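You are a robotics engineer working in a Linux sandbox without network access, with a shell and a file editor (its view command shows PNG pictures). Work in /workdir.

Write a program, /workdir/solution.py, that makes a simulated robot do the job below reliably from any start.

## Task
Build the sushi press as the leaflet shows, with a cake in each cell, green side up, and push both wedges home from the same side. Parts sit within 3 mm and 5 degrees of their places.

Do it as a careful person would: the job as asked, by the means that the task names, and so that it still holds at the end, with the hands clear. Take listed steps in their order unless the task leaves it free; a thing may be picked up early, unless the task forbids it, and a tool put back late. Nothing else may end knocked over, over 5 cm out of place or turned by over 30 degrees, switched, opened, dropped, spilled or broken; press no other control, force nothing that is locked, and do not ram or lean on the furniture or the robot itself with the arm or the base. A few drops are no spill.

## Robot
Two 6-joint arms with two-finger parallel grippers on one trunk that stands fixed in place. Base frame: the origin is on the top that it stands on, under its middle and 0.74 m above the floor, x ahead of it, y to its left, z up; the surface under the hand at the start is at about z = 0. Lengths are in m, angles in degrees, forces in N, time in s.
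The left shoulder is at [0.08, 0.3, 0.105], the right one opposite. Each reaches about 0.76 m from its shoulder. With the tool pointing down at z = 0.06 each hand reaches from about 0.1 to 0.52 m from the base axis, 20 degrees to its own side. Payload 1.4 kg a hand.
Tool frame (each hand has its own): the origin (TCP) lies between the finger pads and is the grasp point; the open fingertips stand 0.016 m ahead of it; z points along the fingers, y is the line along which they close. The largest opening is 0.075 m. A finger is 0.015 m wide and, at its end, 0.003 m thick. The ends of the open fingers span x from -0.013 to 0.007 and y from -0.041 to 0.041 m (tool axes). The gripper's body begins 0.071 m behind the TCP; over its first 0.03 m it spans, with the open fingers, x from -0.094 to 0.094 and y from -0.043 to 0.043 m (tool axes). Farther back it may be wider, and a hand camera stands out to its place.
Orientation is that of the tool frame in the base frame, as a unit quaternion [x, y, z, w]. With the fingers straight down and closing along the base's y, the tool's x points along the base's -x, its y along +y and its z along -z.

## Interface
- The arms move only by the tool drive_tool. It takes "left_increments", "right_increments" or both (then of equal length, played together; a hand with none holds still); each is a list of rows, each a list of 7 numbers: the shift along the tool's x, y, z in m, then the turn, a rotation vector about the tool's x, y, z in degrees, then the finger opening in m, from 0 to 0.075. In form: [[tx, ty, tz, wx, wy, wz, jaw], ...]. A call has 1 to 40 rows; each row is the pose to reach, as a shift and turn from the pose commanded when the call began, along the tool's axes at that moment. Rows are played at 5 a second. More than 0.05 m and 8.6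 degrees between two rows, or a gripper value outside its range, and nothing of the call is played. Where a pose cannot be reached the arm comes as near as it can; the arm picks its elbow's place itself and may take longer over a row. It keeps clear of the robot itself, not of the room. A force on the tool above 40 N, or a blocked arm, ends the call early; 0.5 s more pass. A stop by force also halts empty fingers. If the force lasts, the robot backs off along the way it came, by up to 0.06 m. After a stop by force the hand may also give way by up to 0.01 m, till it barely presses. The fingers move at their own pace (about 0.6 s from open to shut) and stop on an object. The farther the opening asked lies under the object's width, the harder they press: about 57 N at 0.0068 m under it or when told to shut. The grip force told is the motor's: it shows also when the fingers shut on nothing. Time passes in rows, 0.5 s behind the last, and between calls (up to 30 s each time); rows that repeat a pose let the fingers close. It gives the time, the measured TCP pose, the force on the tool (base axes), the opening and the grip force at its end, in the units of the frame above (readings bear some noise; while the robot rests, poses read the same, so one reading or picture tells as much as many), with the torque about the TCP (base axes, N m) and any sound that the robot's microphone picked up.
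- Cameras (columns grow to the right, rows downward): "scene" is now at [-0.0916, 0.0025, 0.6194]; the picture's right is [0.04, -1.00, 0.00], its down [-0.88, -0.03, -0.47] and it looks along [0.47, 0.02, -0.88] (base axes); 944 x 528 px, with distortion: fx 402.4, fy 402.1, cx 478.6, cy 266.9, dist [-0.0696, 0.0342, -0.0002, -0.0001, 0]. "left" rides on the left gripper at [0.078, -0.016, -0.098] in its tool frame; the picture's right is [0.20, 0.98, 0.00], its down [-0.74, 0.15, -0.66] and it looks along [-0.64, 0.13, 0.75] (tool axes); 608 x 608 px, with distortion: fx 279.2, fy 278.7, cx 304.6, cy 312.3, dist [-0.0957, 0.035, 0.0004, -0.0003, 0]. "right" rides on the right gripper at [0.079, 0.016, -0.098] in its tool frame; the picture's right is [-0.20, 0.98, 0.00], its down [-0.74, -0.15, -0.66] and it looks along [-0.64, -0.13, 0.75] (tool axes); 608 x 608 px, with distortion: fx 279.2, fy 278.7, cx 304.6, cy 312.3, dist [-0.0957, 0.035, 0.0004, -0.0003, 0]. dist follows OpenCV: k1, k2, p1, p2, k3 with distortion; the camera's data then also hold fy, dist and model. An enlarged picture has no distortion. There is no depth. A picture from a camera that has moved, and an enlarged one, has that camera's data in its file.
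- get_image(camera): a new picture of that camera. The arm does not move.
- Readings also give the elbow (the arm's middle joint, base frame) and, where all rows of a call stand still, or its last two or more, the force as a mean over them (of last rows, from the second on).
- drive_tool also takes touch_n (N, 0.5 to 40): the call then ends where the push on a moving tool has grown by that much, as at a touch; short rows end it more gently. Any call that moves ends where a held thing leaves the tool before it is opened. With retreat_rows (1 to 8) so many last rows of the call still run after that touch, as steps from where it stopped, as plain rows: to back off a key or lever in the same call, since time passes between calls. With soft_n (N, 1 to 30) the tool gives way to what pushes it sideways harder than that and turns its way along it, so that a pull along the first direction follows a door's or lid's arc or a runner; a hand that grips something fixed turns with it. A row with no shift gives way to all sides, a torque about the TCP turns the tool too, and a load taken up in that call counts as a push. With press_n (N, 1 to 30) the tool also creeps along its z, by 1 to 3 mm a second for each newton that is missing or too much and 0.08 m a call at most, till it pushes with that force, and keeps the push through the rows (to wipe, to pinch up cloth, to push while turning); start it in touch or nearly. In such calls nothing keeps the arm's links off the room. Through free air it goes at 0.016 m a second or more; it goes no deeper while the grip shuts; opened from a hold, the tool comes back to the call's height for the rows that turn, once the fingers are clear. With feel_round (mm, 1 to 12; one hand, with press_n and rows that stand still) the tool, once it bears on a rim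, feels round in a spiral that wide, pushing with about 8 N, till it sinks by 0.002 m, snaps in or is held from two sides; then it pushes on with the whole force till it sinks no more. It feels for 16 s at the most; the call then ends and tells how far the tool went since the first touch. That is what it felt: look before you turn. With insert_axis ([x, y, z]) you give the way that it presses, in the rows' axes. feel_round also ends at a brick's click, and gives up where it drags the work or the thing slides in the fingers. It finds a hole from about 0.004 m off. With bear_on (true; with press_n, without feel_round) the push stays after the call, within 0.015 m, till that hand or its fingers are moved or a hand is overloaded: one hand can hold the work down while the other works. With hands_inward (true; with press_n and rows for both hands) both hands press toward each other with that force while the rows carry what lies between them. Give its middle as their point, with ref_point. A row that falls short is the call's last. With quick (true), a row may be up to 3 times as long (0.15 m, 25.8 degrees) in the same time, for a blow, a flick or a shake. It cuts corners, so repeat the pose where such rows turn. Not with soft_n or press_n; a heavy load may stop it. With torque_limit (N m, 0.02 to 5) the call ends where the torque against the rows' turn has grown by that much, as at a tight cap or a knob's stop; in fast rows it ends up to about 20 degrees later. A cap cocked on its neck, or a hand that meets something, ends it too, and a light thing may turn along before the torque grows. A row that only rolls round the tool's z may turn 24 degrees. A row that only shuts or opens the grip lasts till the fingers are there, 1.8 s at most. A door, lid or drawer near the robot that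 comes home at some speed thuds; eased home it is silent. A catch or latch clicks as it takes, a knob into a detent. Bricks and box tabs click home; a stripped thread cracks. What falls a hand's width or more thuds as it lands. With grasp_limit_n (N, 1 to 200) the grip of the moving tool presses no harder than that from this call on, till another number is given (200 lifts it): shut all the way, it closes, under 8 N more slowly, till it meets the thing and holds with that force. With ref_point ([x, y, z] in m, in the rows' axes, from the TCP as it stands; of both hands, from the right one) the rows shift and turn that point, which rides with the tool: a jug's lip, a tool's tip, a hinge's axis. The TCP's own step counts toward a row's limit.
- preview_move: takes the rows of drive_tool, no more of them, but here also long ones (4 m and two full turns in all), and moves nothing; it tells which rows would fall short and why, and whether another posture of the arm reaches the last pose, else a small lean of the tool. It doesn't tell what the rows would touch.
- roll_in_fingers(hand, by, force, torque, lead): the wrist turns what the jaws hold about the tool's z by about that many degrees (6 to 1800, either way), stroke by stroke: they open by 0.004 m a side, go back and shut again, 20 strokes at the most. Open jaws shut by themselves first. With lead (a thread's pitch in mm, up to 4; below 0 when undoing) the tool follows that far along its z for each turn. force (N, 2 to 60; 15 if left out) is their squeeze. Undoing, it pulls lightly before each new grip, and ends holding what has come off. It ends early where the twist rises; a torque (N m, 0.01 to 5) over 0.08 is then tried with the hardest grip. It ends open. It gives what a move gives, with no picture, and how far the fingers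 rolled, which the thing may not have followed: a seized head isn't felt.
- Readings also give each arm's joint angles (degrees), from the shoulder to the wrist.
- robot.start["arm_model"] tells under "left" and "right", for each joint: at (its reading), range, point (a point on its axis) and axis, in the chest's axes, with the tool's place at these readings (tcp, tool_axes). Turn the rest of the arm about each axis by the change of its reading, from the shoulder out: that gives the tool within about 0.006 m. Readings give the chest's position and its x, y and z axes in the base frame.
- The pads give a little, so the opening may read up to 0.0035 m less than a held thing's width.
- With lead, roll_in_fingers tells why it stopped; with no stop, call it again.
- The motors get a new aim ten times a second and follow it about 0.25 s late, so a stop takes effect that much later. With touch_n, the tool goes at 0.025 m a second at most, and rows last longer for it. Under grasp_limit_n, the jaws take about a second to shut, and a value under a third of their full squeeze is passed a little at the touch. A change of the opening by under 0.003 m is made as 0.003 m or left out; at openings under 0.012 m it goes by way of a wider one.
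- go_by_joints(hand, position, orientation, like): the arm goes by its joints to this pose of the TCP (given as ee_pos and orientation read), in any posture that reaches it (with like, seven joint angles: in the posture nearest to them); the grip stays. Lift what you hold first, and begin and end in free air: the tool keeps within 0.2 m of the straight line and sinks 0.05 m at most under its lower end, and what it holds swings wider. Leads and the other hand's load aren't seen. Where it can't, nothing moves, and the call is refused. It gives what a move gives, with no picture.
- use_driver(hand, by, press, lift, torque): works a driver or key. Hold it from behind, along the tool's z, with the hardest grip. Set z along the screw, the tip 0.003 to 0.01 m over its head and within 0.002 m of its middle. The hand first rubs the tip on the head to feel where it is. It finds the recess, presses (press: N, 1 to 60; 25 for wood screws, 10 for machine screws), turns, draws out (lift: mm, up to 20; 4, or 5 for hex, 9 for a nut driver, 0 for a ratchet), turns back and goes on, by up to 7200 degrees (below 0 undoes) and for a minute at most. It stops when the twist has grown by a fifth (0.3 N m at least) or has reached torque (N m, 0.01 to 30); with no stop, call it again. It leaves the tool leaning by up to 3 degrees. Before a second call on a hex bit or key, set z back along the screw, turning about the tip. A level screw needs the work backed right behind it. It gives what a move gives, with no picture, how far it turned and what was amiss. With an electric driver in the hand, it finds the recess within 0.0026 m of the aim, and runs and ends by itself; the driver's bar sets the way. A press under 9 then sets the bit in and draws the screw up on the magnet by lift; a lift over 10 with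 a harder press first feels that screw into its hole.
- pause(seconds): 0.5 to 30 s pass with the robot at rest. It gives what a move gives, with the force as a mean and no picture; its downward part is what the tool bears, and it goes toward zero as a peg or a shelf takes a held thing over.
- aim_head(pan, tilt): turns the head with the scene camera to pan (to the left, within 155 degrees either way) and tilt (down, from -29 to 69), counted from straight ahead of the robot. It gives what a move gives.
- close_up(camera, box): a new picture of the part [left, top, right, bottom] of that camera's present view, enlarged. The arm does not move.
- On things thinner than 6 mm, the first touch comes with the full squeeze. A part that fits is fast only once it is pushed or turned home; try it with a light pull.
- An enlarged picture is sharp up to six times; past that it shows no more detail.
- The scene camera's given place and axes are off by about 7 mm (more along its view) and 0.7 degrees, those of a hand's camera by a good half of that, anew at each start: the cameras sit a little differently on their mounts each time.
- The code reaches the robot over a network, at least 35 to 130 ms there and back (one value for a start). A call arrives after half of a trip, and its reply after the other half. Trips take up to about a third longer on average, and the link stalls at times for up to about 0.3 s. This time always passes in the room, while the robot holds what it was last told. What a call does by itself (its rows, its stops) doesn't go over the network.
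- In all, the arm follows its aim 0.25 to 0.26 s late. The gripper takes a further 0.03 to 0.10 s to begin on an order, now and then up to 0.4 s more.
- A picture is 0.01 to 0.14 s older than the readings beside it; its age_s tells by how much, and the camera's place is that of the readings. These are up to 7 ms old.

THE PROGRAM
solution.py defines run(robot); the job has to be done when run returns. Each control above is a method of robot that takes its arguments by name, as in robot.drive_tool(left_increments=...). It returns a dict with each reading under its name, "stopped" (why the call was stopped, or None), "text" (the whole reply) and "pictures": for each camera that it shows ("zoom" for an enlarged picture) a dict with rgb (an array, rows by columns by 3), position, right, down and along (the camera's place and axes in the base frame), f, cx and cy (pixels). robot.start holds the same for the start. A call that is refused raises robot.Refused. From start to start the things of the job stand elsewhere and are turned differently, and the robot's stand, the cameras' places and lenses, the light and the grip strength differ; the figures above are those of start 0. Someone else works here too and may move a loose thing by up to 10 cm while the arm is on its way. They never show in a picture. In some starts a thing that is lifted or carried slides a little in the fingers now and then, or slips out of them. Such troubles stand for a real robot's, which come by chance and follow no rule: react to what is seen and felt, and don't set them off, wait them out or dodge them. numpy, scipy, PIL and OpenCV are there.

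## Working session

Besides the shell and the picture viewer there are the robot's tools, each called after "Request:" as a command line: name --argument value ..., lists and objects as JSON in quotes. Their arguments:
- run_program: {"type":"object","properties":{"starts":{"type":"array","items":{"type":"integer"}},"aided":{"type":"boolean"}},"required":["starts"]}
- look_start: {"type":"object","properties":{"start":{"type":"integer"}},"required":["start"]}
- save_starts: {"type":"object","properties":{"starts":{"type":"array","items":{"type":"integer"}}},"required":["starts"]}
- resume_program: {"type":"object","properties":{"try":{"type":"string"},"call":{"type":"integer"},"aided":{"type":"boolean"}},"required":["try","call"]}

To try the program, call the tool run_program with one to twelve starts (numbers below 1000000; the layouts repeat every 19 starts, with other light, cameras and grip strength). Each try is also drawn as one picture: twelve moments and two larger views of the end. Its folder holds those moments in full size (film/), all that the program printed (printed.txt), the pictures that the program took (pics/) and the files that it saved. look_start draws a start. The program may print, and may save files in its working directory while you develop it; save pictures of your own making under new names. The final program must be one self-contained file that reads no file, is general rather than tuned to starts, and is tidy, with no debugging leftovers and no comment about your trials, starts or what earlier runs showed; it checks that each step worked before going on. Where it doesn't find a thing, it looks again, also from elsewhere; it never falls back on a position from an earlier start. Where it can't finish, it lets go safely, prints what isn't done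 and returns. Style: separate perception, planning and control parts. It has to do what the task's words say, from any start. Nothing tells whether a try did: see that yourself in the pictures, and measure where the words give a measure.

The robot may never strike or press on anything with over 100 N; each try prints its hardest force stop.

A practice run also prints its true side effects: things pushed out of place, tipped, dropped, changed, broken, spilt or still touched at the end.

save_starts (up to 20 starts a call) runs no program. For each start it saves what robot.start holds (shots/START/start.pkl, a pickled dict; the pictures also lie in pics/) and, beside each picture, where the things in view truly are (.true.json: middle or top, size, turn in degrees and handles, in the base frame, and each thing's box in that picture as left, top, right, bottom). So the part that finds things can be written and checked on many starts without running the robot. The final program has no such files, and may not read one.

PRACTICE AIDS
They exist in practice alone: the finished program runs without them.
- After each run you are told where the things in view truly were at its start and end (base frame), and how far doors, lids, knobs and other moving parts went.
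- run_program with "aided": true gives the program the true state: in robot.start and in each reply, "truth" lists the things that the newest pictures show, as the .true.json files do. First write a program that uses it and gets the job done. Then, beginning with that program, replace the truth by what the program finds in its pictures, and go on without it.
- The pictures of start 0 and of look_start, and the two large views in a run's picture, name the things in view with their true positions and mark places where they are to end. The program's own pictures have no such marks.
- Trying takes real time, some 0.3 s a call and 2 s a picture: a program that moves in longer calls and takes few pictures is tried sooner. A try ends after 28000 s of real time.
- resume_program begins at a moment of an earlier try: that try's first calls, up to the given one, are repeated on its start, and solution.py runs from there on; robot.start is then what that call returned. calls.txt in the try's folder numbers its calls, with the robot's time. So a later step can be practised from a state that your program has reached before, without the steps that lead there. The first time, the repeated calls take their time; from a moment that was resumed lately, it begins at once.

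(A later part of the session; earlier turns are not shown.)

Request:
run_program --starts '[58,59,60,61,62,63,49,52,53,76]' --aided true

```text
start 58: the program ran to its end; ended at 1119 s after 714 calls; force stops 0; side effects: none; picture: runs/056_start58/film.png
truly, at the start (base frame, m): sushi press base middle [0.325, 0.01, 0.07], turned -90.0 degrees; long mould wall middle [0.22, 0.307, 0.03], turned -92.0 degrees; thick end wall middle [0.415, 0.505, 0.019], turned -35.0 degrees; thin divider middle [0.38, 0.331, 0.027], turned -2.0 degrees; long mould wall middle [0.278, 0.305, 0.03], turned -92.0 degrees; thick end wall middle [0.479, 0.363, 0.024], turned 174.0 degrees; thin divider middle [0.377, 0.271, 0.027], turned -2.0 degrees; knotweed sushi cake middle [0.215, 0.049, 0.015], turned 142.0 degrees; knotweed sushi cake middle [0.088, -0.145, 0.015], turned -53.0 degrees; knotweed sushi cake middle [0.239, -0.373, 0.023], turned -69.0 degrees; pressing lid middle [0.317, -0.224, 0.027], turned 51.0 degrees; cross bar middle [0.206, -0.491, 0.007], turned -162.0 degrees; wedge middle [0.463, -0.3, 0.018], turned -38.0 degrees; wedge middle [0.431, -0.103, 0.01], turned 165.0 degrees; sushi mould board middle [0.32, 0.303, 0.008], turned -92.0 degrees; sushi cake board middle [0.315, -0.292, 0.004], turned -90.0 degrees
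truly, at the end (base frame, m): sushi press base middle [0.325, 0.01, 0.07], turned -90.0 degrees; long mould wall middle [0.292, 0.01, 0.044], turned 90.0 degrees; thick end wall middle [0.325, 0.095, 0.047], turned -180.0 degrees; thin divider middle [0.325, 0.037, 0.047], turned 0.0 degrees; long mould wall middle [0.358, 0.01, 0.044], turned 90.0 degrees; thick end wall middle [0.325, -0.076, 0.047], turned 180.0 degrees; thin divider middle [0.324, -0.018, 0.047], turned 0.0 degrees; knotweed sushi cake middle [0.324, -0.046, 0.043], turned -90.0 degrees; knotweed sushi cake middle [0.323, 0.01, 0.043], turned -90.0 degrees; pressing lid middle [0.325, 0.009, 0.077], turned 90.0 degrees; cross bar middle [0.325, 0.009, 0.103], turned -90.0 degrees; wedge middle [0.321, -0.112, 0.12], turned -91.0 degrees; wedge middle [0.321, 0.132, 0.12], turned -89.0 degrees; blue tea bowl middle [-0.023, -0.72, 0.023], turned -90.0 degrees; blue tea bowl middle [0.073, -0.688, 0.023], turned -90.0 degrees; side-handled teapot middle [0.028, -0.803, 0.031], turned -90.0 degrees
The near long wall stuck short of its place.
The near long wall stuck short of its place.
The near long wall stuck short of its place.
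The near long wall stuck short of its place.
The near long wall stuck short of its place.
The near long wall stuck short of its place.
The near long wall stuck short of its place.
The near long wall stuck short of its place.
The near long wall stuck short of its place.
The near long wall stuck short of its place.
The near long wall stuck short of its place.
The near long wall does not sit in its place.
The right cake: the cake has slipped from the fingers.
The press is built.
JUDGE OK wedges 0.2 0.2

start 59: the program ran to its end; ended at 1248 s after 642 calls; force stops 0; side effects: none; picture: runs/056_start59/film.png
truly, at the start (base frame, m): sushi press base middle [0.325, -0.09, 0.07], turned -90.0 degrees; long mould wall middle [0.215, 0.212, 0.03], turned -90.0 degrees; thick end wall middle [0.504, 0.234, 0.019], turned -97.0 degrees; thin divider middle [0.373, 0.242, 0.027], turned 0.0 degrees; long mould wall middle [0.273, 0.212, 0.03], turned -90.0 degrees; thick end wall middle [0.197, 0.008, 0.019], turned -36.0 degrees; thin divider middle [0.373, 0.182, 0.027], turned 0.0 degrees; knotweed sushi cake middle [0.289, -0.479, 0.023], turned 139.0 degrees; knotweed sushi cake middle [0.383, -0.279, 0.023], turned 102.0 degrees; knotweed sushi cake middle [0.207, -0.242, 0.022], turned 70.0 degrees; pressing lid middle [0.296, -0.338, 0.027], turned -90.0 degrees; cross bar middle [0.182, -0.615, 0.007], turned -163.0 degrees; wedge middle [0.212, -0.128, 0.01], turned 8.0 degrees; wedge middle [0.365, -0.48, 0.018], turned 94.0 degrees; sushi cake board middle [0.319, -0.376, 0.004], turned -90.0 degrees; sushi mould board middle [0.315, 0.212, 0.008], turned -90.0 degrees
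truly, at the end (base frame, m): sushi press base middle [0.326, -0.09, 0.07], turned -91.0 degrees; long mould wall middle [0.294, -0.089, 0.044], turned -91.0 degrees; thick end wall middle [0.327, -0.003, 0.047], turned 179.0 degrees; thin divider middle [0.327, -0.117, 0.047], turned -1.0 degrees; long mould wall middle [0.36, -0.089, 0.044], turned -91.0 degrees; thick end wall middle [0.326, -0.175, 0.047], turned 179.0 degrees; thin divider middle [0.327, -0.061, 0.047], turned -1.0 degrees; knotweed sushi cake middle [0.328, -0.089, 0.043], turned -91.0 degrees; knotweed sushi cake middle [0.327, -0.035, 0.043], turned 89.0 degrees; pressing lid middle [0.327, -0.088, 0.077], turned -91.0 degrees; cross bar middle [0.327, -0.09, 0.103], turned -91.0 degrees; wedge middle [0.32, -0.211, 0.12], turned -91.0 degrees; wedge middle [0.325, 0.033, 0.12], turned -91.0 degrees; blue tea bowl middle [0.073, -0.788, 0.023], turned -90.0 degrees; side-handled teapot middle [0.028, -0.903, 0.031], turned -90.0 degrees; sushi cake board middle [0.319, -0.376, 0.004], turned -90.0 degrees
The press is built.
JUDGE OK wedges 1.1 0.4

start 60: the program ran to its end; ended at 1150 s after 671 calls; force stops 0; side effects: none; picture: runs/056_start60/film.png
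truly, at the start (base frame, m): sushi press base middle [0.375, 0.01, 0.07], turned -90.0 degrees; long mould wall middle [0.265, 0.312, 0.03], turned -90.0 degrees; thick end wall middle [0.554, 0.351, 0.019], turned 136.0 degrees; thin divider middle [0.423, 0.342, 0.027], turned 0.0 degrees; long mould wall middle [0.323, 0.312, 0.03], turned -90.0 degrees; thick end wall middle [0.209, 0.101, 0.019], turned 85.0 degrees; thin divider middle [0.423, 0.282, 0.027], turned 0.0 degrees; knotweed sushi cake middle [0.161, -0.188, 0.02], turned 12.0 degrees; knotweed sushi cake middle [0.47, -0.332, 0.023], turned 85.0 degrees; knotweed sushi cake middle [0.396, -0.361, 0.023], turned -4.0 degrees; pressing lid middle [0.321, -0.3, 0.027], turned -97.0 degrees; cross bar middle [0.293, -0.482, 0.007], turned 179.0 degrees; wedge middle [0.249, 0.018, 0.01], turned -72.0 degrees; sushi mould board middle [0.365, 0.312, 0.008], turned -90.0 degrees; sushi cake board middle [0.33, -0.308, 0.004], turned -91.0 degrees; sushi press leaflet middle [0.624, 0.02, 0.133], turned -87.0 degrees
truly, at the end (base frame, m): sushi press base middle [0.375, 0.01, 0.07], turned -90.0 degrees; long mould wall middle [0.408, 0.01, 0.044], turned 90.0 degrees; thick end wall middle [0.375, 0.096, 0.047], turned 180.0 degrees; thin divider middle [0.375, -0.018, 0.047], turned 0.0 degrees; long mould wall middle [0.342, 0.01, 0.044], turned 90.0 degrees; thick end wall middle [0.376, -0.076, 0.047], turned 0.0 degrees; thin divider middle [0.374, 0.038, 0.047], turned 0.0 degrees; knotweed sushi cake middle [0.376, -0.047, 0.043], turned 90.0 degrees; pressing lid middle [0.375, 0.011, 0.077], turned -90.0 degrees; cross bar middle [0.375, 0.01, 0.103], turned -90.0 degrees; wedge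 middle [0.37, -0.111, 0.12], turned -90.0 degrees; wedge middle [0.371, 0.132, 0.12], turned -90.0 degrees; blue tea bowl middle [0.027, -0.72, 0.023], turned -90.0 degrees; blue tea bowl middle [0.123, -0.688, 0.023], turned -90.0 degrees; side-handled teapot middle [0.078, -0.803, 0.031], turned -90.0 degrees; ringed tea tray middle [0.25, -0.795, 0.006], turned -90.0 degrees
The left cake: the fingers did not close on the cake as they should.
The right wedge stuck short of its place.
The press is built.
JUDGE OK wedges 0.2 -0.8

start 61: the program ran to its end; ended at 1013 s after 556 calls; force stops 0; side effects: none; picture: runs/056_start61/film.png
truly, at the start (base frame, m): sushi press base middle [0.382, 0.0, 0.07], turned -92.0 degrees; long mould wall middle [0.274, 0.3, 0.03], turned -93.0 degrees; thick end wall middle [0.473, 0.186, 0.027], turned -157.0 degrees; thin divider middle [0.433, 0.321, 0.027], turned -3.0 degrees; long mould wall middle [0.332, 0.297, 0.03], turned -93.0 degrees; thick end wall middle [0.443, 0.49, 0.019], turned -34.0 degrees; thin divider middle [0.43, 0.261, 0.027], turned -3.0 degrees; knotweed sushi cake middle [0.25, -0.004, 0.015], turned -73.0 degrees; knotweed sushi cake middle [0.231, -0.471, 0.015], turned -109.0 degrees; knotweed sushi cake middle [0.495, -0.177, 0.023], turned 125.0 degrees; pressing lid middle [0.343, -0.254, 0.027], turned -90.0 degrees; cross bar middle [0.365, -0.4, 0.015], turned 0.0 degrees; wedge middle [0.165, -0.153, 0.01], turned 61.0 degrees; wedge middle [0.498, -0.262, 0.018], turned 64.0 degrees; sushi mould board middle [0.374, 0.295, 0.008], turned -93.0 degrees; sushi cake board middle [0.365, -0.292, 0.004], turned -90.0 degrees
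truly, at the end (base frame, m): sushi press base middle [0.382, 0.0, 0.07], turned -92.0 degrees; long mould wall middle [0.415, -0.001, 0.044], turned 88.0 degrees; thick end wall middle [0.378, -0.086, 0.047], turned -2.0 degrees; thin divider middle [0.383, 0.028, 0.047], turned -2.0 degrees; long mould wall middle [0.349, 0.001, 0.044], turned 88.0 degrees; thick end wall middle [0.385, 0.086, 0.047], turned -2.0 degrees; thin divider middle [0.381, -0.028, 0.047], turned -3.0 degrees; knotweed sushi cake middle [0.381, -0.056, 0.043], turned -94.0 degrees; pressing lid middle [0.382, 0.0, 0.077], turned -92.0 degrees; cross bar middle [0.382, 0.0, 0.103], turned 88.0 degrees; wedge middle [0.373, -0.121, 0.12], turned -93.0 degrees; wedge middle [0.383, 0.122, 0.12], turned -92.0 degrees; blue tea bowl middle [0.027, -0.72, 0.023], turned -90.0 degrees; blue tea bowl middle [0.123, -0.688, 0.023], turned -90.0 degrees; side-handled teapot middle [0.078, -0.803, 0.031], turned -90.0 degrees; ringed tea tray middle [0.25, -0.795, 0.006], turned -90.0 degrees
The left end wall stuck short of its place.
The press is built.
JUDGE OK wedges 1.0 -0.5

start 62: the program ran to its end; ended at 1128 s after 657 calls; force stops 0; side effects: none; picture: runs/056_start62/film.png
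truly, at the start (base frame, m): sushi press base middle [0.376, -0.03, 0.07], turned -88.0 degrees; long mould wall middle [0.266, 0.27, 0.03], turned -79.0 degrees; thick end wall middle [0.434, 0.419, 0.027], turned 175.0 degrees; thin divider middle [0.415, 0.329, 0.027], turned 11.0 degrees; long mould wall middle [0.323, 0.281, 0.03], turned -79.0 degrees; thick end wall middle [0.471, 0.309, 0.027], turned 5.0 degrees; thin divider middle [0.426, 0.271, 0.027], turned 11.0 degrees; knotweed sushi cake middle [0.235, -0.287, 0.023], turned -28.0 degrees; knotweed sushi cake middle [0.257, -0.161, 0.015], turned -61.0 degrees; knotweed sushi cake middle [0.275, -0.377, 0.023], turned 95.0 degrees; pressing lid middle [0.358, -0.276, 0.027], turned 82.0 degrees; cross bar middle [0.172, -0.461, 0.013], turned -4.0 degrees; wedge middle [0.484, -0.458, 0.018], turned -122.0 degrees; wedge middle [0.464, -0.301, 0.018], turned 82.0 degrees; sushi mould board middle [0.364, 0.289, 0.008], turned -79.0 degrees; sushi cake board middle [0.365, -0.342, 0.004], turned -90.0 degrees
truly, at the end (base frame, m): sushi press base middle [0.376, -0.029, 0.07], turned -88.0 degrees; long mould wall middle [0.41, -0.029, 0.044], turned -88.0 degrees; thick end wall middle [0.373, 0.056, 0.047], turned -178.0 degrees; thin divider middle [0.377, -0.058, 0.047], turned 2.0 degrees; long mould wall middle [0.343, -0.031, 0.044], turned 92.0 degrees; thick end wall middle [0.38, -0.116, 0.047], turned 2.0 degrees; thin divider middle [0.375, -0.002, 0.047], turned 2.0 degrees; knotweed sushi cake middle [0.378, -0.086, 0.043], turned 91.0 degrees; knotweed sushi cake middle [0.375, -0.03, 0.043], turned 92.0 degrees; pressing lid middle [0.378, -0.031, 0.077], turned 92.0 degrees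; cross bar middle [0.376, -0.029, 0.103], turned 92.0 degrees; wedge middle [0.368, 0.092, 0.12], turned -87.0 degrees; wedge middle [0.376, -0.151, 0.12], turned -89.0 degrees; blue tea bowl middle [0.027, -0.77, 0.023], turned -90.0 degrees; blue tea bowl middle [0.123, -0.738, 0.023], turned -90.0 degrees; side-handled teapot middle [0.078, -0.853, 0.031], turned -90.0 degrees
The right end wall stuck short of its place.
The right end wall stuck short of its place.
The right end wall stuck short of its place.
The right wedge does not sit in its place.
The press is built.
JUDGE FAIL lid [2. 2. 0.] t0 wedges 0.5 -0.0

start 63: the program ran to its end; ended at 1105 s after 606 calls; force stops 0; side effects: none; picture: runs/056_start63/film.png
truly, at the start (base frame, m): sushi press base middle [0.375, -0.04, 0.07], turned -90.0 degrees; long mould wall middle [0.285, 0.267, 0.03], turned -84.0 degrees; thick end wall middle [0.169, 0.342, 0.019], turned -130.0 degrees; thin divider middle [0.439, 0.313, 0.027], turned 6.0 degrees; long mould wall middle [0.343, 0.273, 0.03], turned -84.0 degrees; thick end wall middle [0.254, 0.054, 0.019], turned -90.0 degrees; thin divider middle [0.445, 0.253, 0.027], turned 6.0 degrees; knotweed sushi cake middle [0.141, -0.132, 0.015], turned -119.0 degrees; knotweed sushi cake middle [0.485, -0.258, 0.023], turned 176.0 degrees; knotweed sushi cake middle [0.263, -0.537, 0.015], turned -102.0 degrees; pressing lid middle [0.353, -0.298, 0.027], turned -91.0 degrees; cross bar middle [0.373, -0.445, 0.015], turned -1.0 degrees; wedge middle [0.265, -0.134, 0.01], turned 46.0 degrees; wedge middle [0.466, -0.123, 0.01], turned -177.0 degrees; sushi mould board middle [0.385, 0.277, 0.008], turned -84.0 degrees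; sushi cake board middle [0.375, -0.337, 0.004], turned -91.0 degrees
truly, at the end (base frame, m): sushi press base middle [0.375, -0.04, 0.07], turned -90.0 degrees; long mould wall middle [0.342, -0.039, 0.044], turned 90.0 degrees; thick end wall middle [0.375, 0.046, 0.047], turned 180.0 degrees; thin divider middle [0.375, -0.068, 0.047], turned 0.0 degrees; long mould wall middle [0.408, -0.04, 0.044], turned -90.0 degrees; thick end wall middle [0.374, -0.126, 0.047], turned 180.0 degrees; thin divider middle [0.375, -0.012, 0.047], turned 0.0 degrees; pressing lid middle [0.374, -0.039, 0.077], turned -90.0 degrees; cross bar middle [0.375, -0.04, 0.103], turned 90.0 degrees; wedge middle [0.369, -0.162, 0.12], turned -90.0 degrees; wedge middle [0.371, 0.082, 0.12], turned -89.0 degrees; blue tea bowl middle [0.027, -0.77, 0.023], turned -90.0 degrees; blue tea bowl middle [0.123, -0.738, 0.023], turned -90.0 degrees; side-handled teapot middle [0.078, -0.853, 0.031], turned -90.0 degrees; teapot lid middle [0.023, -0.955, 0.014], turned -90.0 degrees
The press is built.
JUDGE OK wedges 0.2 -1.8

start 49: the program ran to its end; ended at 1000 s after 588 calls; force stops 0; side effects: none; picture: runs/056_start49/film.png
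truly, at the start (base frame, m): sushi press base middle [0.375, 0.06, 0.07], turned -90.0 degrees; long mould wall middle [0.264, 0.355, 0.03], turned -91.0 degrees; thick end wall middle [0.34, 0.561, 0.019], turned -39.0 degrees; thin divider middle [0.423, 0.382, 0.027], turned -1.0 degrees; long mould wall middle [0.322, 0.354, 0.03], turned -91.0 degrees; thick end wall middle [0.48, 0.246, 0.027], turned 60.0 degrees; thin divider middle [0.422, 0.322, 0.027], turned -1.0 degrees; knotweed sushi cake middle [0.248, -0.108, 0.022], turned 16.0 degrees; knotweed sushi cake middle [0.219, 0.131, 0.015], turned 165.0 degrees; knotweed sushi cake middle [0.359, -0.459, 0.015], turned -170.0 degrees; pressing lid middle [0.346, -0.177, 0.027], turned -96.0 degrees; cross bar middle [0.365, -0.35, 0.015], turned 0.0 degrees; wedge middle [0.53, -0.266, 0.015], turned -46.0 degrees; wedge middle [0.429, -0.404, 0.01], turned -92.0 degrees; sushi cake board middle [0.365, -0.242, 0.004], turned -90.0 degrees; sushi mould board middle [0.364, 0.353, 0.008], turned -91.0 degrees
truly, at the end (base frame, m): sushi press base middle [0.375, 0.06, 0.07], turned -90.0 degrees; long mould wall middle [0.408, 0.061, 0.044], turned -90.0 degrees; thick end wall middle [0.376, 0.147, 0.047], turned -180.0 degrees; thin divider middle [0.375, 0.033, 0.047], turned 0.0 degrees; long mould wall middle [0.342, 0.061, 0.044], turned 90.0 degrees; thick end wall middle [0.376, -0.025, 0.047], turned 0.0 degrees; thin divider middle [0.376, 0.089, 0.047], turned 0.0 degrees; knotweed sushi cake middle [0.374, 0.061, 0.043], turned 90.0 degrees; knotweed sushi cake middle [0.374, 0.004, 0.043], turned -90.0 degrees; pressing lid middle [0.376, 0.062, 0.077], turned -90.0 degrees;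 cross bar middle [0.375, 0.06, 0.103], turned 90.0 degrees; wedge middle [0.371, 0.181, 0.12], turned -89.0 degrees; wedge middle [0.372, -0.062, 0.12], turned -90.0 degrees; blue tea bowl middle [0.027, -0.67, 0.023], turned -90.0 degrees; blue tea bowl middle [0.123, -0.638, 0.023], turned -90.0 degrees; side-handled teapot middle [0.078, -0.753, 0.031], turned -90.0 degrees
The left wedge: the wedge has slipped from the fingers.
The press is built.
JUDGE OK wedges 0.2 1.2

start 52: the program ran to its end; ended at 1072 s after 628 calls; force stops 0; side effects: none; picture: runs/056_start52/film.png
truly, at the start (base frame, m): sushi press base middle [0.375, -0.04, 0.07], turned -90.0 degrees; long mould wall middle [0.277, 0.247, 0.03], turned -87.0 degrees; thick end wall middle [0.421, 0.453, 0.019], turned 168.0 degrees; thin divider middle [0.433, 0.287, 0.027], turned 3.0 degrees; long mould wall middle [0.335, 0.251, 0.03], turned -87.0 degrees; thick end wall middle [0.154, 0.025, 0.019], turned 108.0 degrees; thin divider middle [0.436, 0.227, 0.027], turned 3.0 degrees; knotweed sushi cake middle [0.256, -0.085, 0.015], turned -19.0 degrees; knotweed sushi cake middle [0.22, -0.515, 0.019], turned -82.0 degrees; pressing lid middle [0.343, -0.333, 0.027], turned -96.0 degrees; cross bar middle [0.432, -0.534, 0.013], turned 9.0 degrees; wedge middle [0.254, 0.038, 0.01], turned -14.0 degrees; wedge middle [0.24, -0.347, 0.018], turned 13.0 degrees; sushi mould board middle [0.376, 0.254, 0.008], turned -87.0 degrees; sushi cake board middle [0.361, -0.373, 0.004], turned -96.0 degrees; sushi press leaflet middle [0.639, -0.04, 0.133], turned -90.0 degrees
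truly, at the end (base frame, m): sushi press base middle [0.375, -0.04, 0.07], turned -90.0 degrees; long mould wall middle [0.408, -0.04, 0.044], turned -90.0 degrees; thick end wall middle [0.374, 0.046, 0.047], turned 180.0 degrees; thin divider middle [0.375, -0.012, 0.047], turned 0.0 degrees; long mould wall middle [0.342, -0.04, 0.044], turned 90.0 degrees; thick end wall middle [0.375, -0.126, 0.047], turned 0.0 degrees; thin divider middle [0.375, -0.068, 0.047], turned 0.0 degrees; pressing lid middle [0.374, -0.041, 0.077], turned -90.0 degrees; cross bar middle [0.375, -0.04, 0.103], turned 90.0 degrees; wedge middle [0.37, 0.082, 0.12], turned -89.0 degrees; wedge middle [0.371, -0.162, 0.12], turned -90.0 degrees; blue tea bowl middle [0.027, -0.77, 0.023], turned -90.0 degrees; blue tea bowl middle [0.123, -0.738, 0.023], turned -90.0 degrees; side-handled teapot middle [0.078, -0.853, 0.031], turned -90.0 degrees
The middle cake: the fingers did not close on the cake as they should.
The press is built.
JUDGE OK wedges -0.8 0.2

start 53: the program ran to its end; ended at 959 s after 538 calls; force stops 0; side effects: none; picture: runs/056_start53/film.png
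truly, at the start (base frame, m): sushi press base middle [0.375, -0.04, 0.07], turned -90.0 degrees; long mould wall middle [0.273, 0.249, 0.03], turned -88.0 degrees; thick end wall middle [0.515, 0.387, 0.025], turned 3.0 degrees; thin divider middle [0.429, 0.285, 0.027], turned 2.0 degrees; long mould wall middle [0.331, 0.251, 0.03], turned -88.0 degrees; thick end wall middle [0.244, 0.051, 0.019], turned -149.0 degrees; thin divider middle [0.432, 0.225, 0.027], turned 2.0 degrees; knotweed sushi cake middle [0.231, -0.053, 0.015], turned 12.0 degrees; knotweed sushi cake middle [0.444, -0.399, 0.023], turned 81.0 degrees; knotweed sushi cake middle [0.159, -0.211, 0.019], turned -59.0 degrees; pressing lid middle [0.292, -0.258, 0.027], turned -24.0 degrees; cross bar middle [0.293, -0.537, 0.007], turned 4.0 degrees; wedge middle [0.49, -0.341, 0.016], turned -64.0 degrees; wedge middle [0.296, -0.41, 0.018], turned 75.0 degrees; sushi mould board middle [0.373, 0.253, 0.008], turned -88.0 degrees; sushi cake board middle [0.327, -0.34, 0.004], turned -93.0 degrees
truly, at the end (base frame, m): sushi press base middle [0.375, -0.04, 0.07], turned -90.0 degrees; long mould wall middle [0.342, -0.039, 0.044], turned 90.0 degrees; thick end wall middle [0.376, 0.047, 0.047], turned 0.0 degrees; thin divider middle [0.376, -0.068, 0.047], turned 0.0 degrees; long mould wall middle [0.409, -0.039, 0.044], turned -90.0 degrees; thick end wall middle [0.376, -0.125, 0.047], turned -180.0 degrees; thin divider middle [0.376, -0.011, 0.047], turned 0.0 degrees; pressing lid middle [0.377, -0.039, 0.077], turned 90.0 degrees; cross bar middle [0.375, -0.04, 0.103], turned 90.0 degrees; wedge middle [0.37, 0.081, 0.12], turned -89.0 degrees; wedge middle [0.371, -0.162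, 0.12], turned -90.0 degrees; blue tea bowl middle [0.027, -0.77, 0.023], turned -90.0 degrees; blue tea bowl middle [0.123, -0.738, 0.023], turned -90.0 degrees; side-handled teapot middle [0.078, -0.853, 0.031], turned -90.0 degrees; teapot lid middle [0.023, -0.955, 0.014], turned -90.0 degrees; ringed tea tray middle [0.25, -0.845, 0.006], turned -90.0 degrees
The press is built.
JUDGE OK wedges -0.8 0.2

start 76: the program ran to its end; ended at 1350 s after 712 calls; force stops 0; side effects: none; picture: runs/056_start76/film.png
truly, at the start (base frame, m): sushi press base middle [0.328, 0.007, 0.07], turned -85.0 degrees; long mould wall middle [0.208, 0.323, 0.03], turned -89.0 degrees; thick end wall middle [0.151, 0.34, 0.005], turned -98.0 degrees; thin divider middle [0.366, 0.355, 0.027], turned 1.0 degrees; long mould wall middle [0.266, 0.324, 0.03], turned -89.0 degrees; thick end wall middle [0.505, 0.342, 0.019], turned 73.0 degrees; thin divider middle [0.367, 0.295, 0.027], turned 1.0 degrees; knotweed sushi cake middle [0.211, -0.082, 0.015], turned -108.0 degrees; knotweed sushi cake middle [0.177, -0.329, 0.023], turned -164.0 degrees; knotweed sushi cake middle [0.228, -0.48, 0.015], turned 92.0 degrees; pressing lid middle [0.301, -0.252, 0.027], turned -92.0 degrees; cross bar middle [0.318, -0.399, 0.015], turned -2.0 degrees; wedge middle [0.438, -0.075, 0.01], turned 171.0 degrees; wedge middle [0.232, -0.2, 0.018], turned 128.0 degrees; sushi cake board middle [0.322, -0.291, 0.004], turned -92.0 degrees; sushi mould board middle [0.308, 0.325, 0.008], turned -89.0 degrees
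truly, at the end (base frame, m): sushi press base middle [0.328, 0.007, 0.07], turned -85.0 degrees; long mould wall middle [0.361, 0.011, 0.044], turned 95.0 degrees; thick end wall middle [0.335, -0.078, 0.047], turned -175.0 degrees; thin divider middle [0.326, 0.036, 0.047], turned 5.0 degrees; long mould wall middle [0.295, 0.005, 0.044], turned 95.0 degrees; thick end wall middle [0.321, 0.094, 0.047], turned 5.0 degrees; thin divider middle [0.331, -0.02, 0.047], turned 5.0 degrees; knotweed sushi cake middle [0.326, 0.008, 0.043], turned -85.0 degrees; knotweed sushi cake middle [0.333, -0.047, 0.043], turned -86.0 degrees; pressing lid middle [0.329, 0.008, 0.077], turned -85.0 degrees; cross bar middle [0.328, 0.007, 0.103], turned 95.0 degrees; wedge middle [0.314, 0.128, 0.12], turned -85.0 degrees; wedge middle [0.334, -0.115, 0.12], turned -85.0 degrees; blue tea bowl middle [-0.023, -0.72, 0.023], turned -90.0 degrees; blue tea bowl middle [0.073, -0.688, 0.023], turned -90.0 degrees; side-handled teapot middle [0.028, -0.803, 0.031], turned -90.0 degrees
The left cake: the fingers did not close on the cake as they should.
The right wedge stuck short of its place.
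The press is built.
JUDGE OK wedges 0.8 -0.4
```

```bash
cd /workdir && cat src/24_shapes.py src/34_world.py
```

```text
# ======================================================================================
# Perception: the shapes of the parts (mm; x along, y across, z up from the middle of the underside)
# ======================================================================================
SLAB_TOP, FLOOR_TOP, POST_X, POST_HALF, MORTISE, POST_SHOULDER = 22, 28, 122, (10, 8), (106.4, 123.3), 134.6
GROOVE_Y, END_WALL_X, DIVIDER_X, CELL_PITCH = 33, 86, 28, 56


def base_solids():
    (wide, deep), (low, high), root, neck = POST_HALF, MORTISE, SLAB_TOP - 0.6, FLOOR_TOP - 2
    solids = [block(both(120), both(40), (0, 2.7), ORANGE), block(both(139.6), both(57.6), (2.7, root), ORANGE),
              loft([(both(103.5), both(half), z) for half, z in ((27.2, root), (27.2, neck), (26.6, FLOOR_TOP))], PALE)]
    for s in (-1, 1):
        x, levels = s * POST_X, ((0, root), (0, neck), (0.8, FLOOR_TOP))
        solids += [loft([(both(103.5), (s * (38.7 + chamfer), s * 52), z) for chamfer, z in levels], ORANGE),
                   loft([((s * (103.7 + chamfer), s * 110), both(52), z) for chamfer, z in levels], ORANGE),
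                   block(both(wide, x), both(deep), (root, low), PALE),
                   block((x - wide, x - 4.7), both(deep), (low, high), PALE),
                   block((x + 4.7, x + wide), both(deep), (low, high), PALE),
                   loft([(both(wide, x), both(deep), high), (both(wide, x), both(deep), POST_SHOULDER),
                         (both(7.7, x), both(5.4), 140.4)], PALE)]
    return solids


def wall_solids(length, thickness, height, notches, upward):
    """A wall with notches (place, width) that have chamfered mouths, in its upper or its lower edge."""
    def level(h):
        return h if upward else height - h
    root, end, ys = height - 19.4, length / 2, both(thickness / 2)
    solids = [block(both(end), ys, (level(0), level(root)), PALE)]
    xs = [-end] + [x for place, width in notches for x in both(width / 2, place)] + [end]
    for a, b in zip(xs[::2], xs[1::2]):
        outline = [(a, root), (b, root), (a, height - 3), (b, height - 3),
                   (a + 1.5 * (a > -end), height), (b - 1.5 * (b < end), height)]
        solids.append(prism([(x, level(h)) for x, h in outline], ys, PALE))
    return solids


def lid_solids():
    feet = [loft([(both(22.9, x), both(25.7), 0), (both(24.4, x), both(27.2), 3), (both(24.4, x), both(27.2), 16)], PALE)
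            for x in (-CELL_PITCH, 0, CELL_PITCH)]
    return feet + [block(both(81), both(14.8), (16, 26), PALE), block(both(60), both(7.9), (26, 38), PALE)]


def bar_solids():
    solids = [block(both(POST_X - 11), both(15), (0, 14), ORANGE)]
    for s in (-1, 1):
        solids.append(block((s * (POST_X + 11), s * 141), both(15), (0, 14), ORANGE))
        solids += [block(both(11, s * POST_X), (t * 9, t * 15), (0, 14), ORANGE) for t in (-1, 1)]
    return solids


def wedge_solids():
    sections = ((-8.4, 4, 13.6), (26, 4, 10.1), (30, 2.6, 8.3))
    return [block(both(6.9), (-30, -8.4), (0, 19.9), DARK),
            Solid([(s * half, y, z) for y, half, top in sections for s in (-1, 1) for z in (0, top)], DARK)]


def cake_solids():
    angles = (np.arange(12) + 0.5) * math.pi / 6
    stalks = [prism(zip(8.72 * k + 4.3 * np.cos(angles), 25.55 + 4.25 * np.sin(angles)), both(24.3), GREEN) for k in range(-2, 3)]
    return [block(both(22.3), both(24.6), (0, 23), RICE)] + stalks


def leaning_panel(span, half_width, proud):
    """A stretch of the leaflet, measured up its slope. Its printed frame shows like the rim of a panel that stands proud."""
    return prism([(0.5 * s + depth, 0.866 * s) for s in span for depth in (-proud, 2)], both(half_width))


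CROSS_NOTCHES = [(-GROOVE_Y, 11.2), (GROOVE_Y, 11.2)]
LONG_NOTCHES = [(-END_WALL_X, 11.2), (-DIVIDER_X, 7.2), (DIVIDER_X, 7.2), (END_WALL_X, 11.2)]
BOARD_TOP = 8
SHAPES = {'base': Shape(base_solids(), 2.5 * MM),
          'long wall': Shape(wall_solids(206, 10, 44, LONG_NOTCHES, True), 2 * MM),
          'end wall': Shape(wall_solids(100, 10, 38, CROSS_NOTCHES, False), 2 * MM),
          'divider': Shape(wall_solids(100, 6, 38, CROSS_NOTCHES, False), 2 * MM),
          'cake': Shape(cake_solids(), 2 * MM, crispness=0.8),
          'lid': Shape(lid_solids(), 2 * MM),
          'bar': Shape(bar_solids(), 2 * MM),
          'wedge': Shape(wedge_solids(), 1 * MM),
          'mould board': Shape([block(both(130), both(130), (0, BOARD_TOP), BOARD)], 5 * MM),
          'cake board': Shape([block(both(130), both(150), (0, BOARD_TOP), BOARD)], 5 * MM),
          'leaflet': Shape([leaning_panel((0, 305), 210, 0), leaning_panel((13, 272), 199, 1)], 6 * MM)}
RACKS = Shape([block(both(21, 58), both(3, y + s * (6.5 if abs(y) < 60 else 8.5)), (0, 16)) for y in (-90, -30, 30, 90) for s in (-1, 1)]
              + [block(both(3, x + s * 8.5), both(21), (0, 16)) for x in (-100, -42) for s in (-1, 1)])
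LEAFLET_STAND = Shape([prism([(-4, 0), (148, 268), (200, 268), (200, 0)], both(216))])

# The ways in which each kind of part can lie, the usual one first, with the quarter turns that it takes to right it.
UPRIGHT, ON_FACE, ON_END, OVERTURNED = np.eye(4), turn(X, 90 * DEG), turn(Y, 90 * DEG), turn(X, math.pi)
WALL_RESTS = [(UPRIGHT, 0), (ON_FACE, 2), (OVERTURNED, 2)]
RESTS = {'long wall': WALL_RESTS, 'end wall': WALL_RESTS + [(ON_END, 1)], 'divider': WALL_RESTS,
         'cake': [(UPRIGHT, 0), (ON_FACE, 1), (ON_END, 1), (OVERTURNED, 2)],
         'lid': WALL_RESTS + [(turn(X, 131 * DEG), 3)],
         'bar': [(UPRIGHT, 0), (ON_FACE, 2)],
         'wedge': [(UPRIGHT, 0), (ON_END, 2), (inverse(ON_END), 2), (turn(Y, math.pi), 2), (ON_FACE, 1)]}
COUNTS = {'base': 1, 'mould board': 1, 'cake board': 1, 'long wall': 2, 'lid': 1, 'bar': 1, 'cake': 3,
          'end wall': 2, 'divider': 2, 'wedge': 2}


@functools.cache
def squashed_cake(axis, share):
    """A cake that the fingers have squeezed to that share of its width along one axis."""
    cake, scale = SHAPES['cake'], np.where(np.arange(3) == axis, share, 1.0)
    solids = [Solid((cake.centre + (solid.corners - cake.centre) * scale) / MM, solid.material) for solid in cake.solids]
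    return Shape(solids, 2 * MM, cake.crispness)


def lying(kind, rest, spot=(0, 0, 0), yaw=0.0):
    """The pose of a thing that lies that way with its middle over the spot."""
    shape = SHAPES[kind]
    middle = apply(rest, shape.centre)
    return pose(spot) @ turn(Z, yaw) @ shift(-middle[0], -middle[1], -apply(rest, shape.corners)[:, 2].min()) @ rest



# ======================================================================================
# Perception: what is known of the table
# ======================================================================================
# How far a part in its place may show from it: along, across and above (mm), and turned (degrees).
PLAY = {'long wall': ((2, 2, 1.3), 4), 'end wall': ((2, 2, 2), 4), 'divider': ((2, 2, 2), 4), 'cake': ((7, 7, 9), 9),
        'lid': ((2.5, 2.5, 3), 4), 'bar': ((3, 3, 3), 4), 'wedge': ((1.5, 0.8, 1.5), 3.8)}
# The wedges go 1.75 mm deeper than the leaflet draws them, so that their heavy heads cannot tip them over the bar's edge.
WEDGE_Y = -6 + 1.75


class Slot:
    """A part's place in the base's frame, as the leaflet shows it.

    Counted in mm from there along `way`, the part is well outside at `clear` and meets its neighbours at `entry`.
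    Where the fingers have no room, it may be let go short of its place by one of `drops`.
    """

    def __init__(self, name, kind, position, across, clear, entry, drops=(0,), way=Z):
        self.name, self.kind, self.way, self.body, self.visit, self.moves = name, kind, way, None, None, 0
        self.local = pose(np.array(position) * MM) @ turn(Z, 90 * DEG * across)
        self.clear, self.entry, self.drops = clear * MM, entry * MM, np.array(drops) * MM

    def poses(self, base, out=0.0):
        """The equivalent poses of the part, that far out of its place."""
        return [base.T @ moved(self.local, out * self.way) @ flip for flip in symmetries(self.kind)]

    def pose_for(self, base, body):
        return min(self.poses(base), key=lambda T: distance(T, body.T)[1])

    def offset(self, base, body):
        """How the body lies against its place: the shift of its middle in the base's frame, and its turn."""
        T = self.pose_for(base, body)
        return (body.middle() - apply(T, body.shape.centre)) @ base.T[:3, :3], distance(T, body.T)[1]

    def top(self, base):
        """The middle of the part's uppermost face, were it in its place."""
        shape = SHAPES[self.kind]
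        return apply(self.poses(base)[0], shape.corners[shape.corners[:, 2] > shape.high[2] - 1 * MM].mean(0))

    def is_near(self, base, point, reach):
        return np.linalg.norm(apply(self.poses(base)[0], SHAPES[self.kind].centre) - point) < reach

    def holds(self, base, body, plays=PLAY):
        """Whether the body shows in its place, within the play that the press leaves it."""
        offset, angle = self.offset(base, body)
        offset[2] = max(offset[2], offset[2] / 2)
        shifts, degrees = plays[self.kind]
        return body.kind == self.kind and (np.abs(offset) < np.multiply(shifts, MM)).all() and angle < degrees * DEG

    def has_taken(self, base, body):
        """The same, but a wedge need only be in its post."""
        return self.holds(base, body, {**PLAY, 'wedge': ((4, 30, 8), 25)})


def leaflet_slots():
    sides = (('left', -1), ('right', 1))
    return ([Slot(f'{name} long wall', 'long wall', (0, s * GROOVE_Y, SLAB_TOP), False, 18, 6)
             for name, s in (('far', 1), ('near', -1))]
            + [Slot(f'{name} {kind}', kind, (s * x, 0, FLOOR_TOP), True, 46, 19.4, (0, 4, 8, 12))
               for kind, x in (('end wall', END_WALL_X), ('divider', DIVIDER_X)) for name, s in sides]
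            + [Slot(f'{name} cake', 'cake', (s * CELL_PITCH, 0, FLOOR_TOP), False, 46, 38, (25, 28, 31))
               for name, s in (('middle', 0),) + sides]
            + [Slot('lid', 'lid', (0, 0, 58), False, 17, 8), Slot('bar', 'bar', (0, 0, 96), False, 54, 46)]
            + [Slot(f'{name} wedge', 'wedge', (s * POST_X, WEDGE_Y, 109.8), False, 46, 34, (3.5,), unit((0, -1, 0.06)))
               for name, s in sides])


FLOOR = Shape([block(both(2000), both(2000), (-500, 0))])
# Round the press's own part of the table nothing is looked at: the arms keep off the wall and high above the sides.
WORK_ZONE = np.array([(-0.40, 0.34), (-0.62, 0.62)])
SURROUNDINGS = Shape([block((370, 900), both(1500), (0, 900))]
                     + [block(xs, (s * 625, s * 1500), (0, top)) for s in (-1, 1) for xs, top in (((-900, 400), 110), ((20, 400), 300))])


class World:
    """The things found so far. Parts in the press ride on its base, and a held part rides on the hand's camera."""

    def __init__(self):
        self.bodies, self.refuted, self.slots, self.home, self.lost_at = [], [], leaflet_slots(), None, None

    def of_kind(self, *kinds):
        return [body for body in self.bodies if body.kind in kinds]

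    @property
    def base(self):
        return self.of_kind('base')[0]

    def press(self):
        return [self.base] + [slot.body for slot in self.slots if slot.body]

    def loose(self):
        return [body for body in self.bodies if body.kind in RESTS and body.carrier is None]

    def missing(self, kinds):
        return {kind: COUNTS[kind] - len(self.of_kind(kind)) for kind in kinds if len(self.of_kind(kind)) < COUNTS[kind]}

    def forget(self, body):
        self.bodies.remove(body)
        self.refuted.append(body)
        self.lost_at = body.middle()

    def sort_cross_walls(self):
        """Names the loose cross walls by their thickness, so that there are not too many of either kind."""
        walls = sorted((body for body in self.loose() if body.kind in CROSS_WALLS), key=lambda body: -body.thickness)
        thick, thin = (COUNTS[kind] - sum(body not in walls for body in self.of_kind(kind)) for kind in CROSS_WALLS)
        ends = np.clip(sum(body.thickness > 0 for body in walls), len(walls) - thin, thick)
        for rank, body in enumerate(walls):
            body.kind = CROSS_WALLS[int(rank >= ends)]
            body.shape = SHAPES[body.kind]

    def on_press(self, body):
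        """Whether a loose part lies on the press or in it."""
        points = apply(inverse(self.base.T) @ body.T, body.shape.face_points)
        return ((np.abs(points[:, :2]) < self.base.shape.high[:2]).all(1) & (points[:, 2] > SLAB_TOP * MM)).mean() > 0.3

    def zone(self):
        return WORK_ZONE + self.home[:2, None]

    def ground(self, without=None):
        return Ground(b for b in self.of_kind(*BOARDS) + self.press() if b is not without)

    def unfinished(self):
        return [slot for slot in self.slots if not (slot.body and slot.holds(self.base, slot.body))]

    def next_slot(self, kind=None):
        """The first empty slot, or the first for that kind of part."""
        return next((slot for slot in self.slots if not slot.body and kind in (None, slot.kind)), None)

    def seat(self, slot, body):
        body.ride_on(self.base)
        body.T, slot.body = slot.pose_for(self.base, body), body

    def unseat(self, slot):
        slot.body.ride_on(None)
        slot.body = None

    def obstacles(self, without=None):
        nodes = [Node(np.eye(4), FLOOR), Node(np.eye(4), ROBOT_STAND)]
        if self.home is not None:
            nodes.append(Node(pose(self.home), SURROUNDINGS))
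        for board in self.of_kind('mould board'):
            nodes.append(Node(max((board.T @ turn(Z, k * 90 * DEG) for k in range(4)), key=lambda T: T[0, 0]), RACKS))
        return nodes + [Node(body.T, LEAFLET_STAND) if body.kind == 'leaflet' else body
                        for body in self.bodies if body is not without]
```

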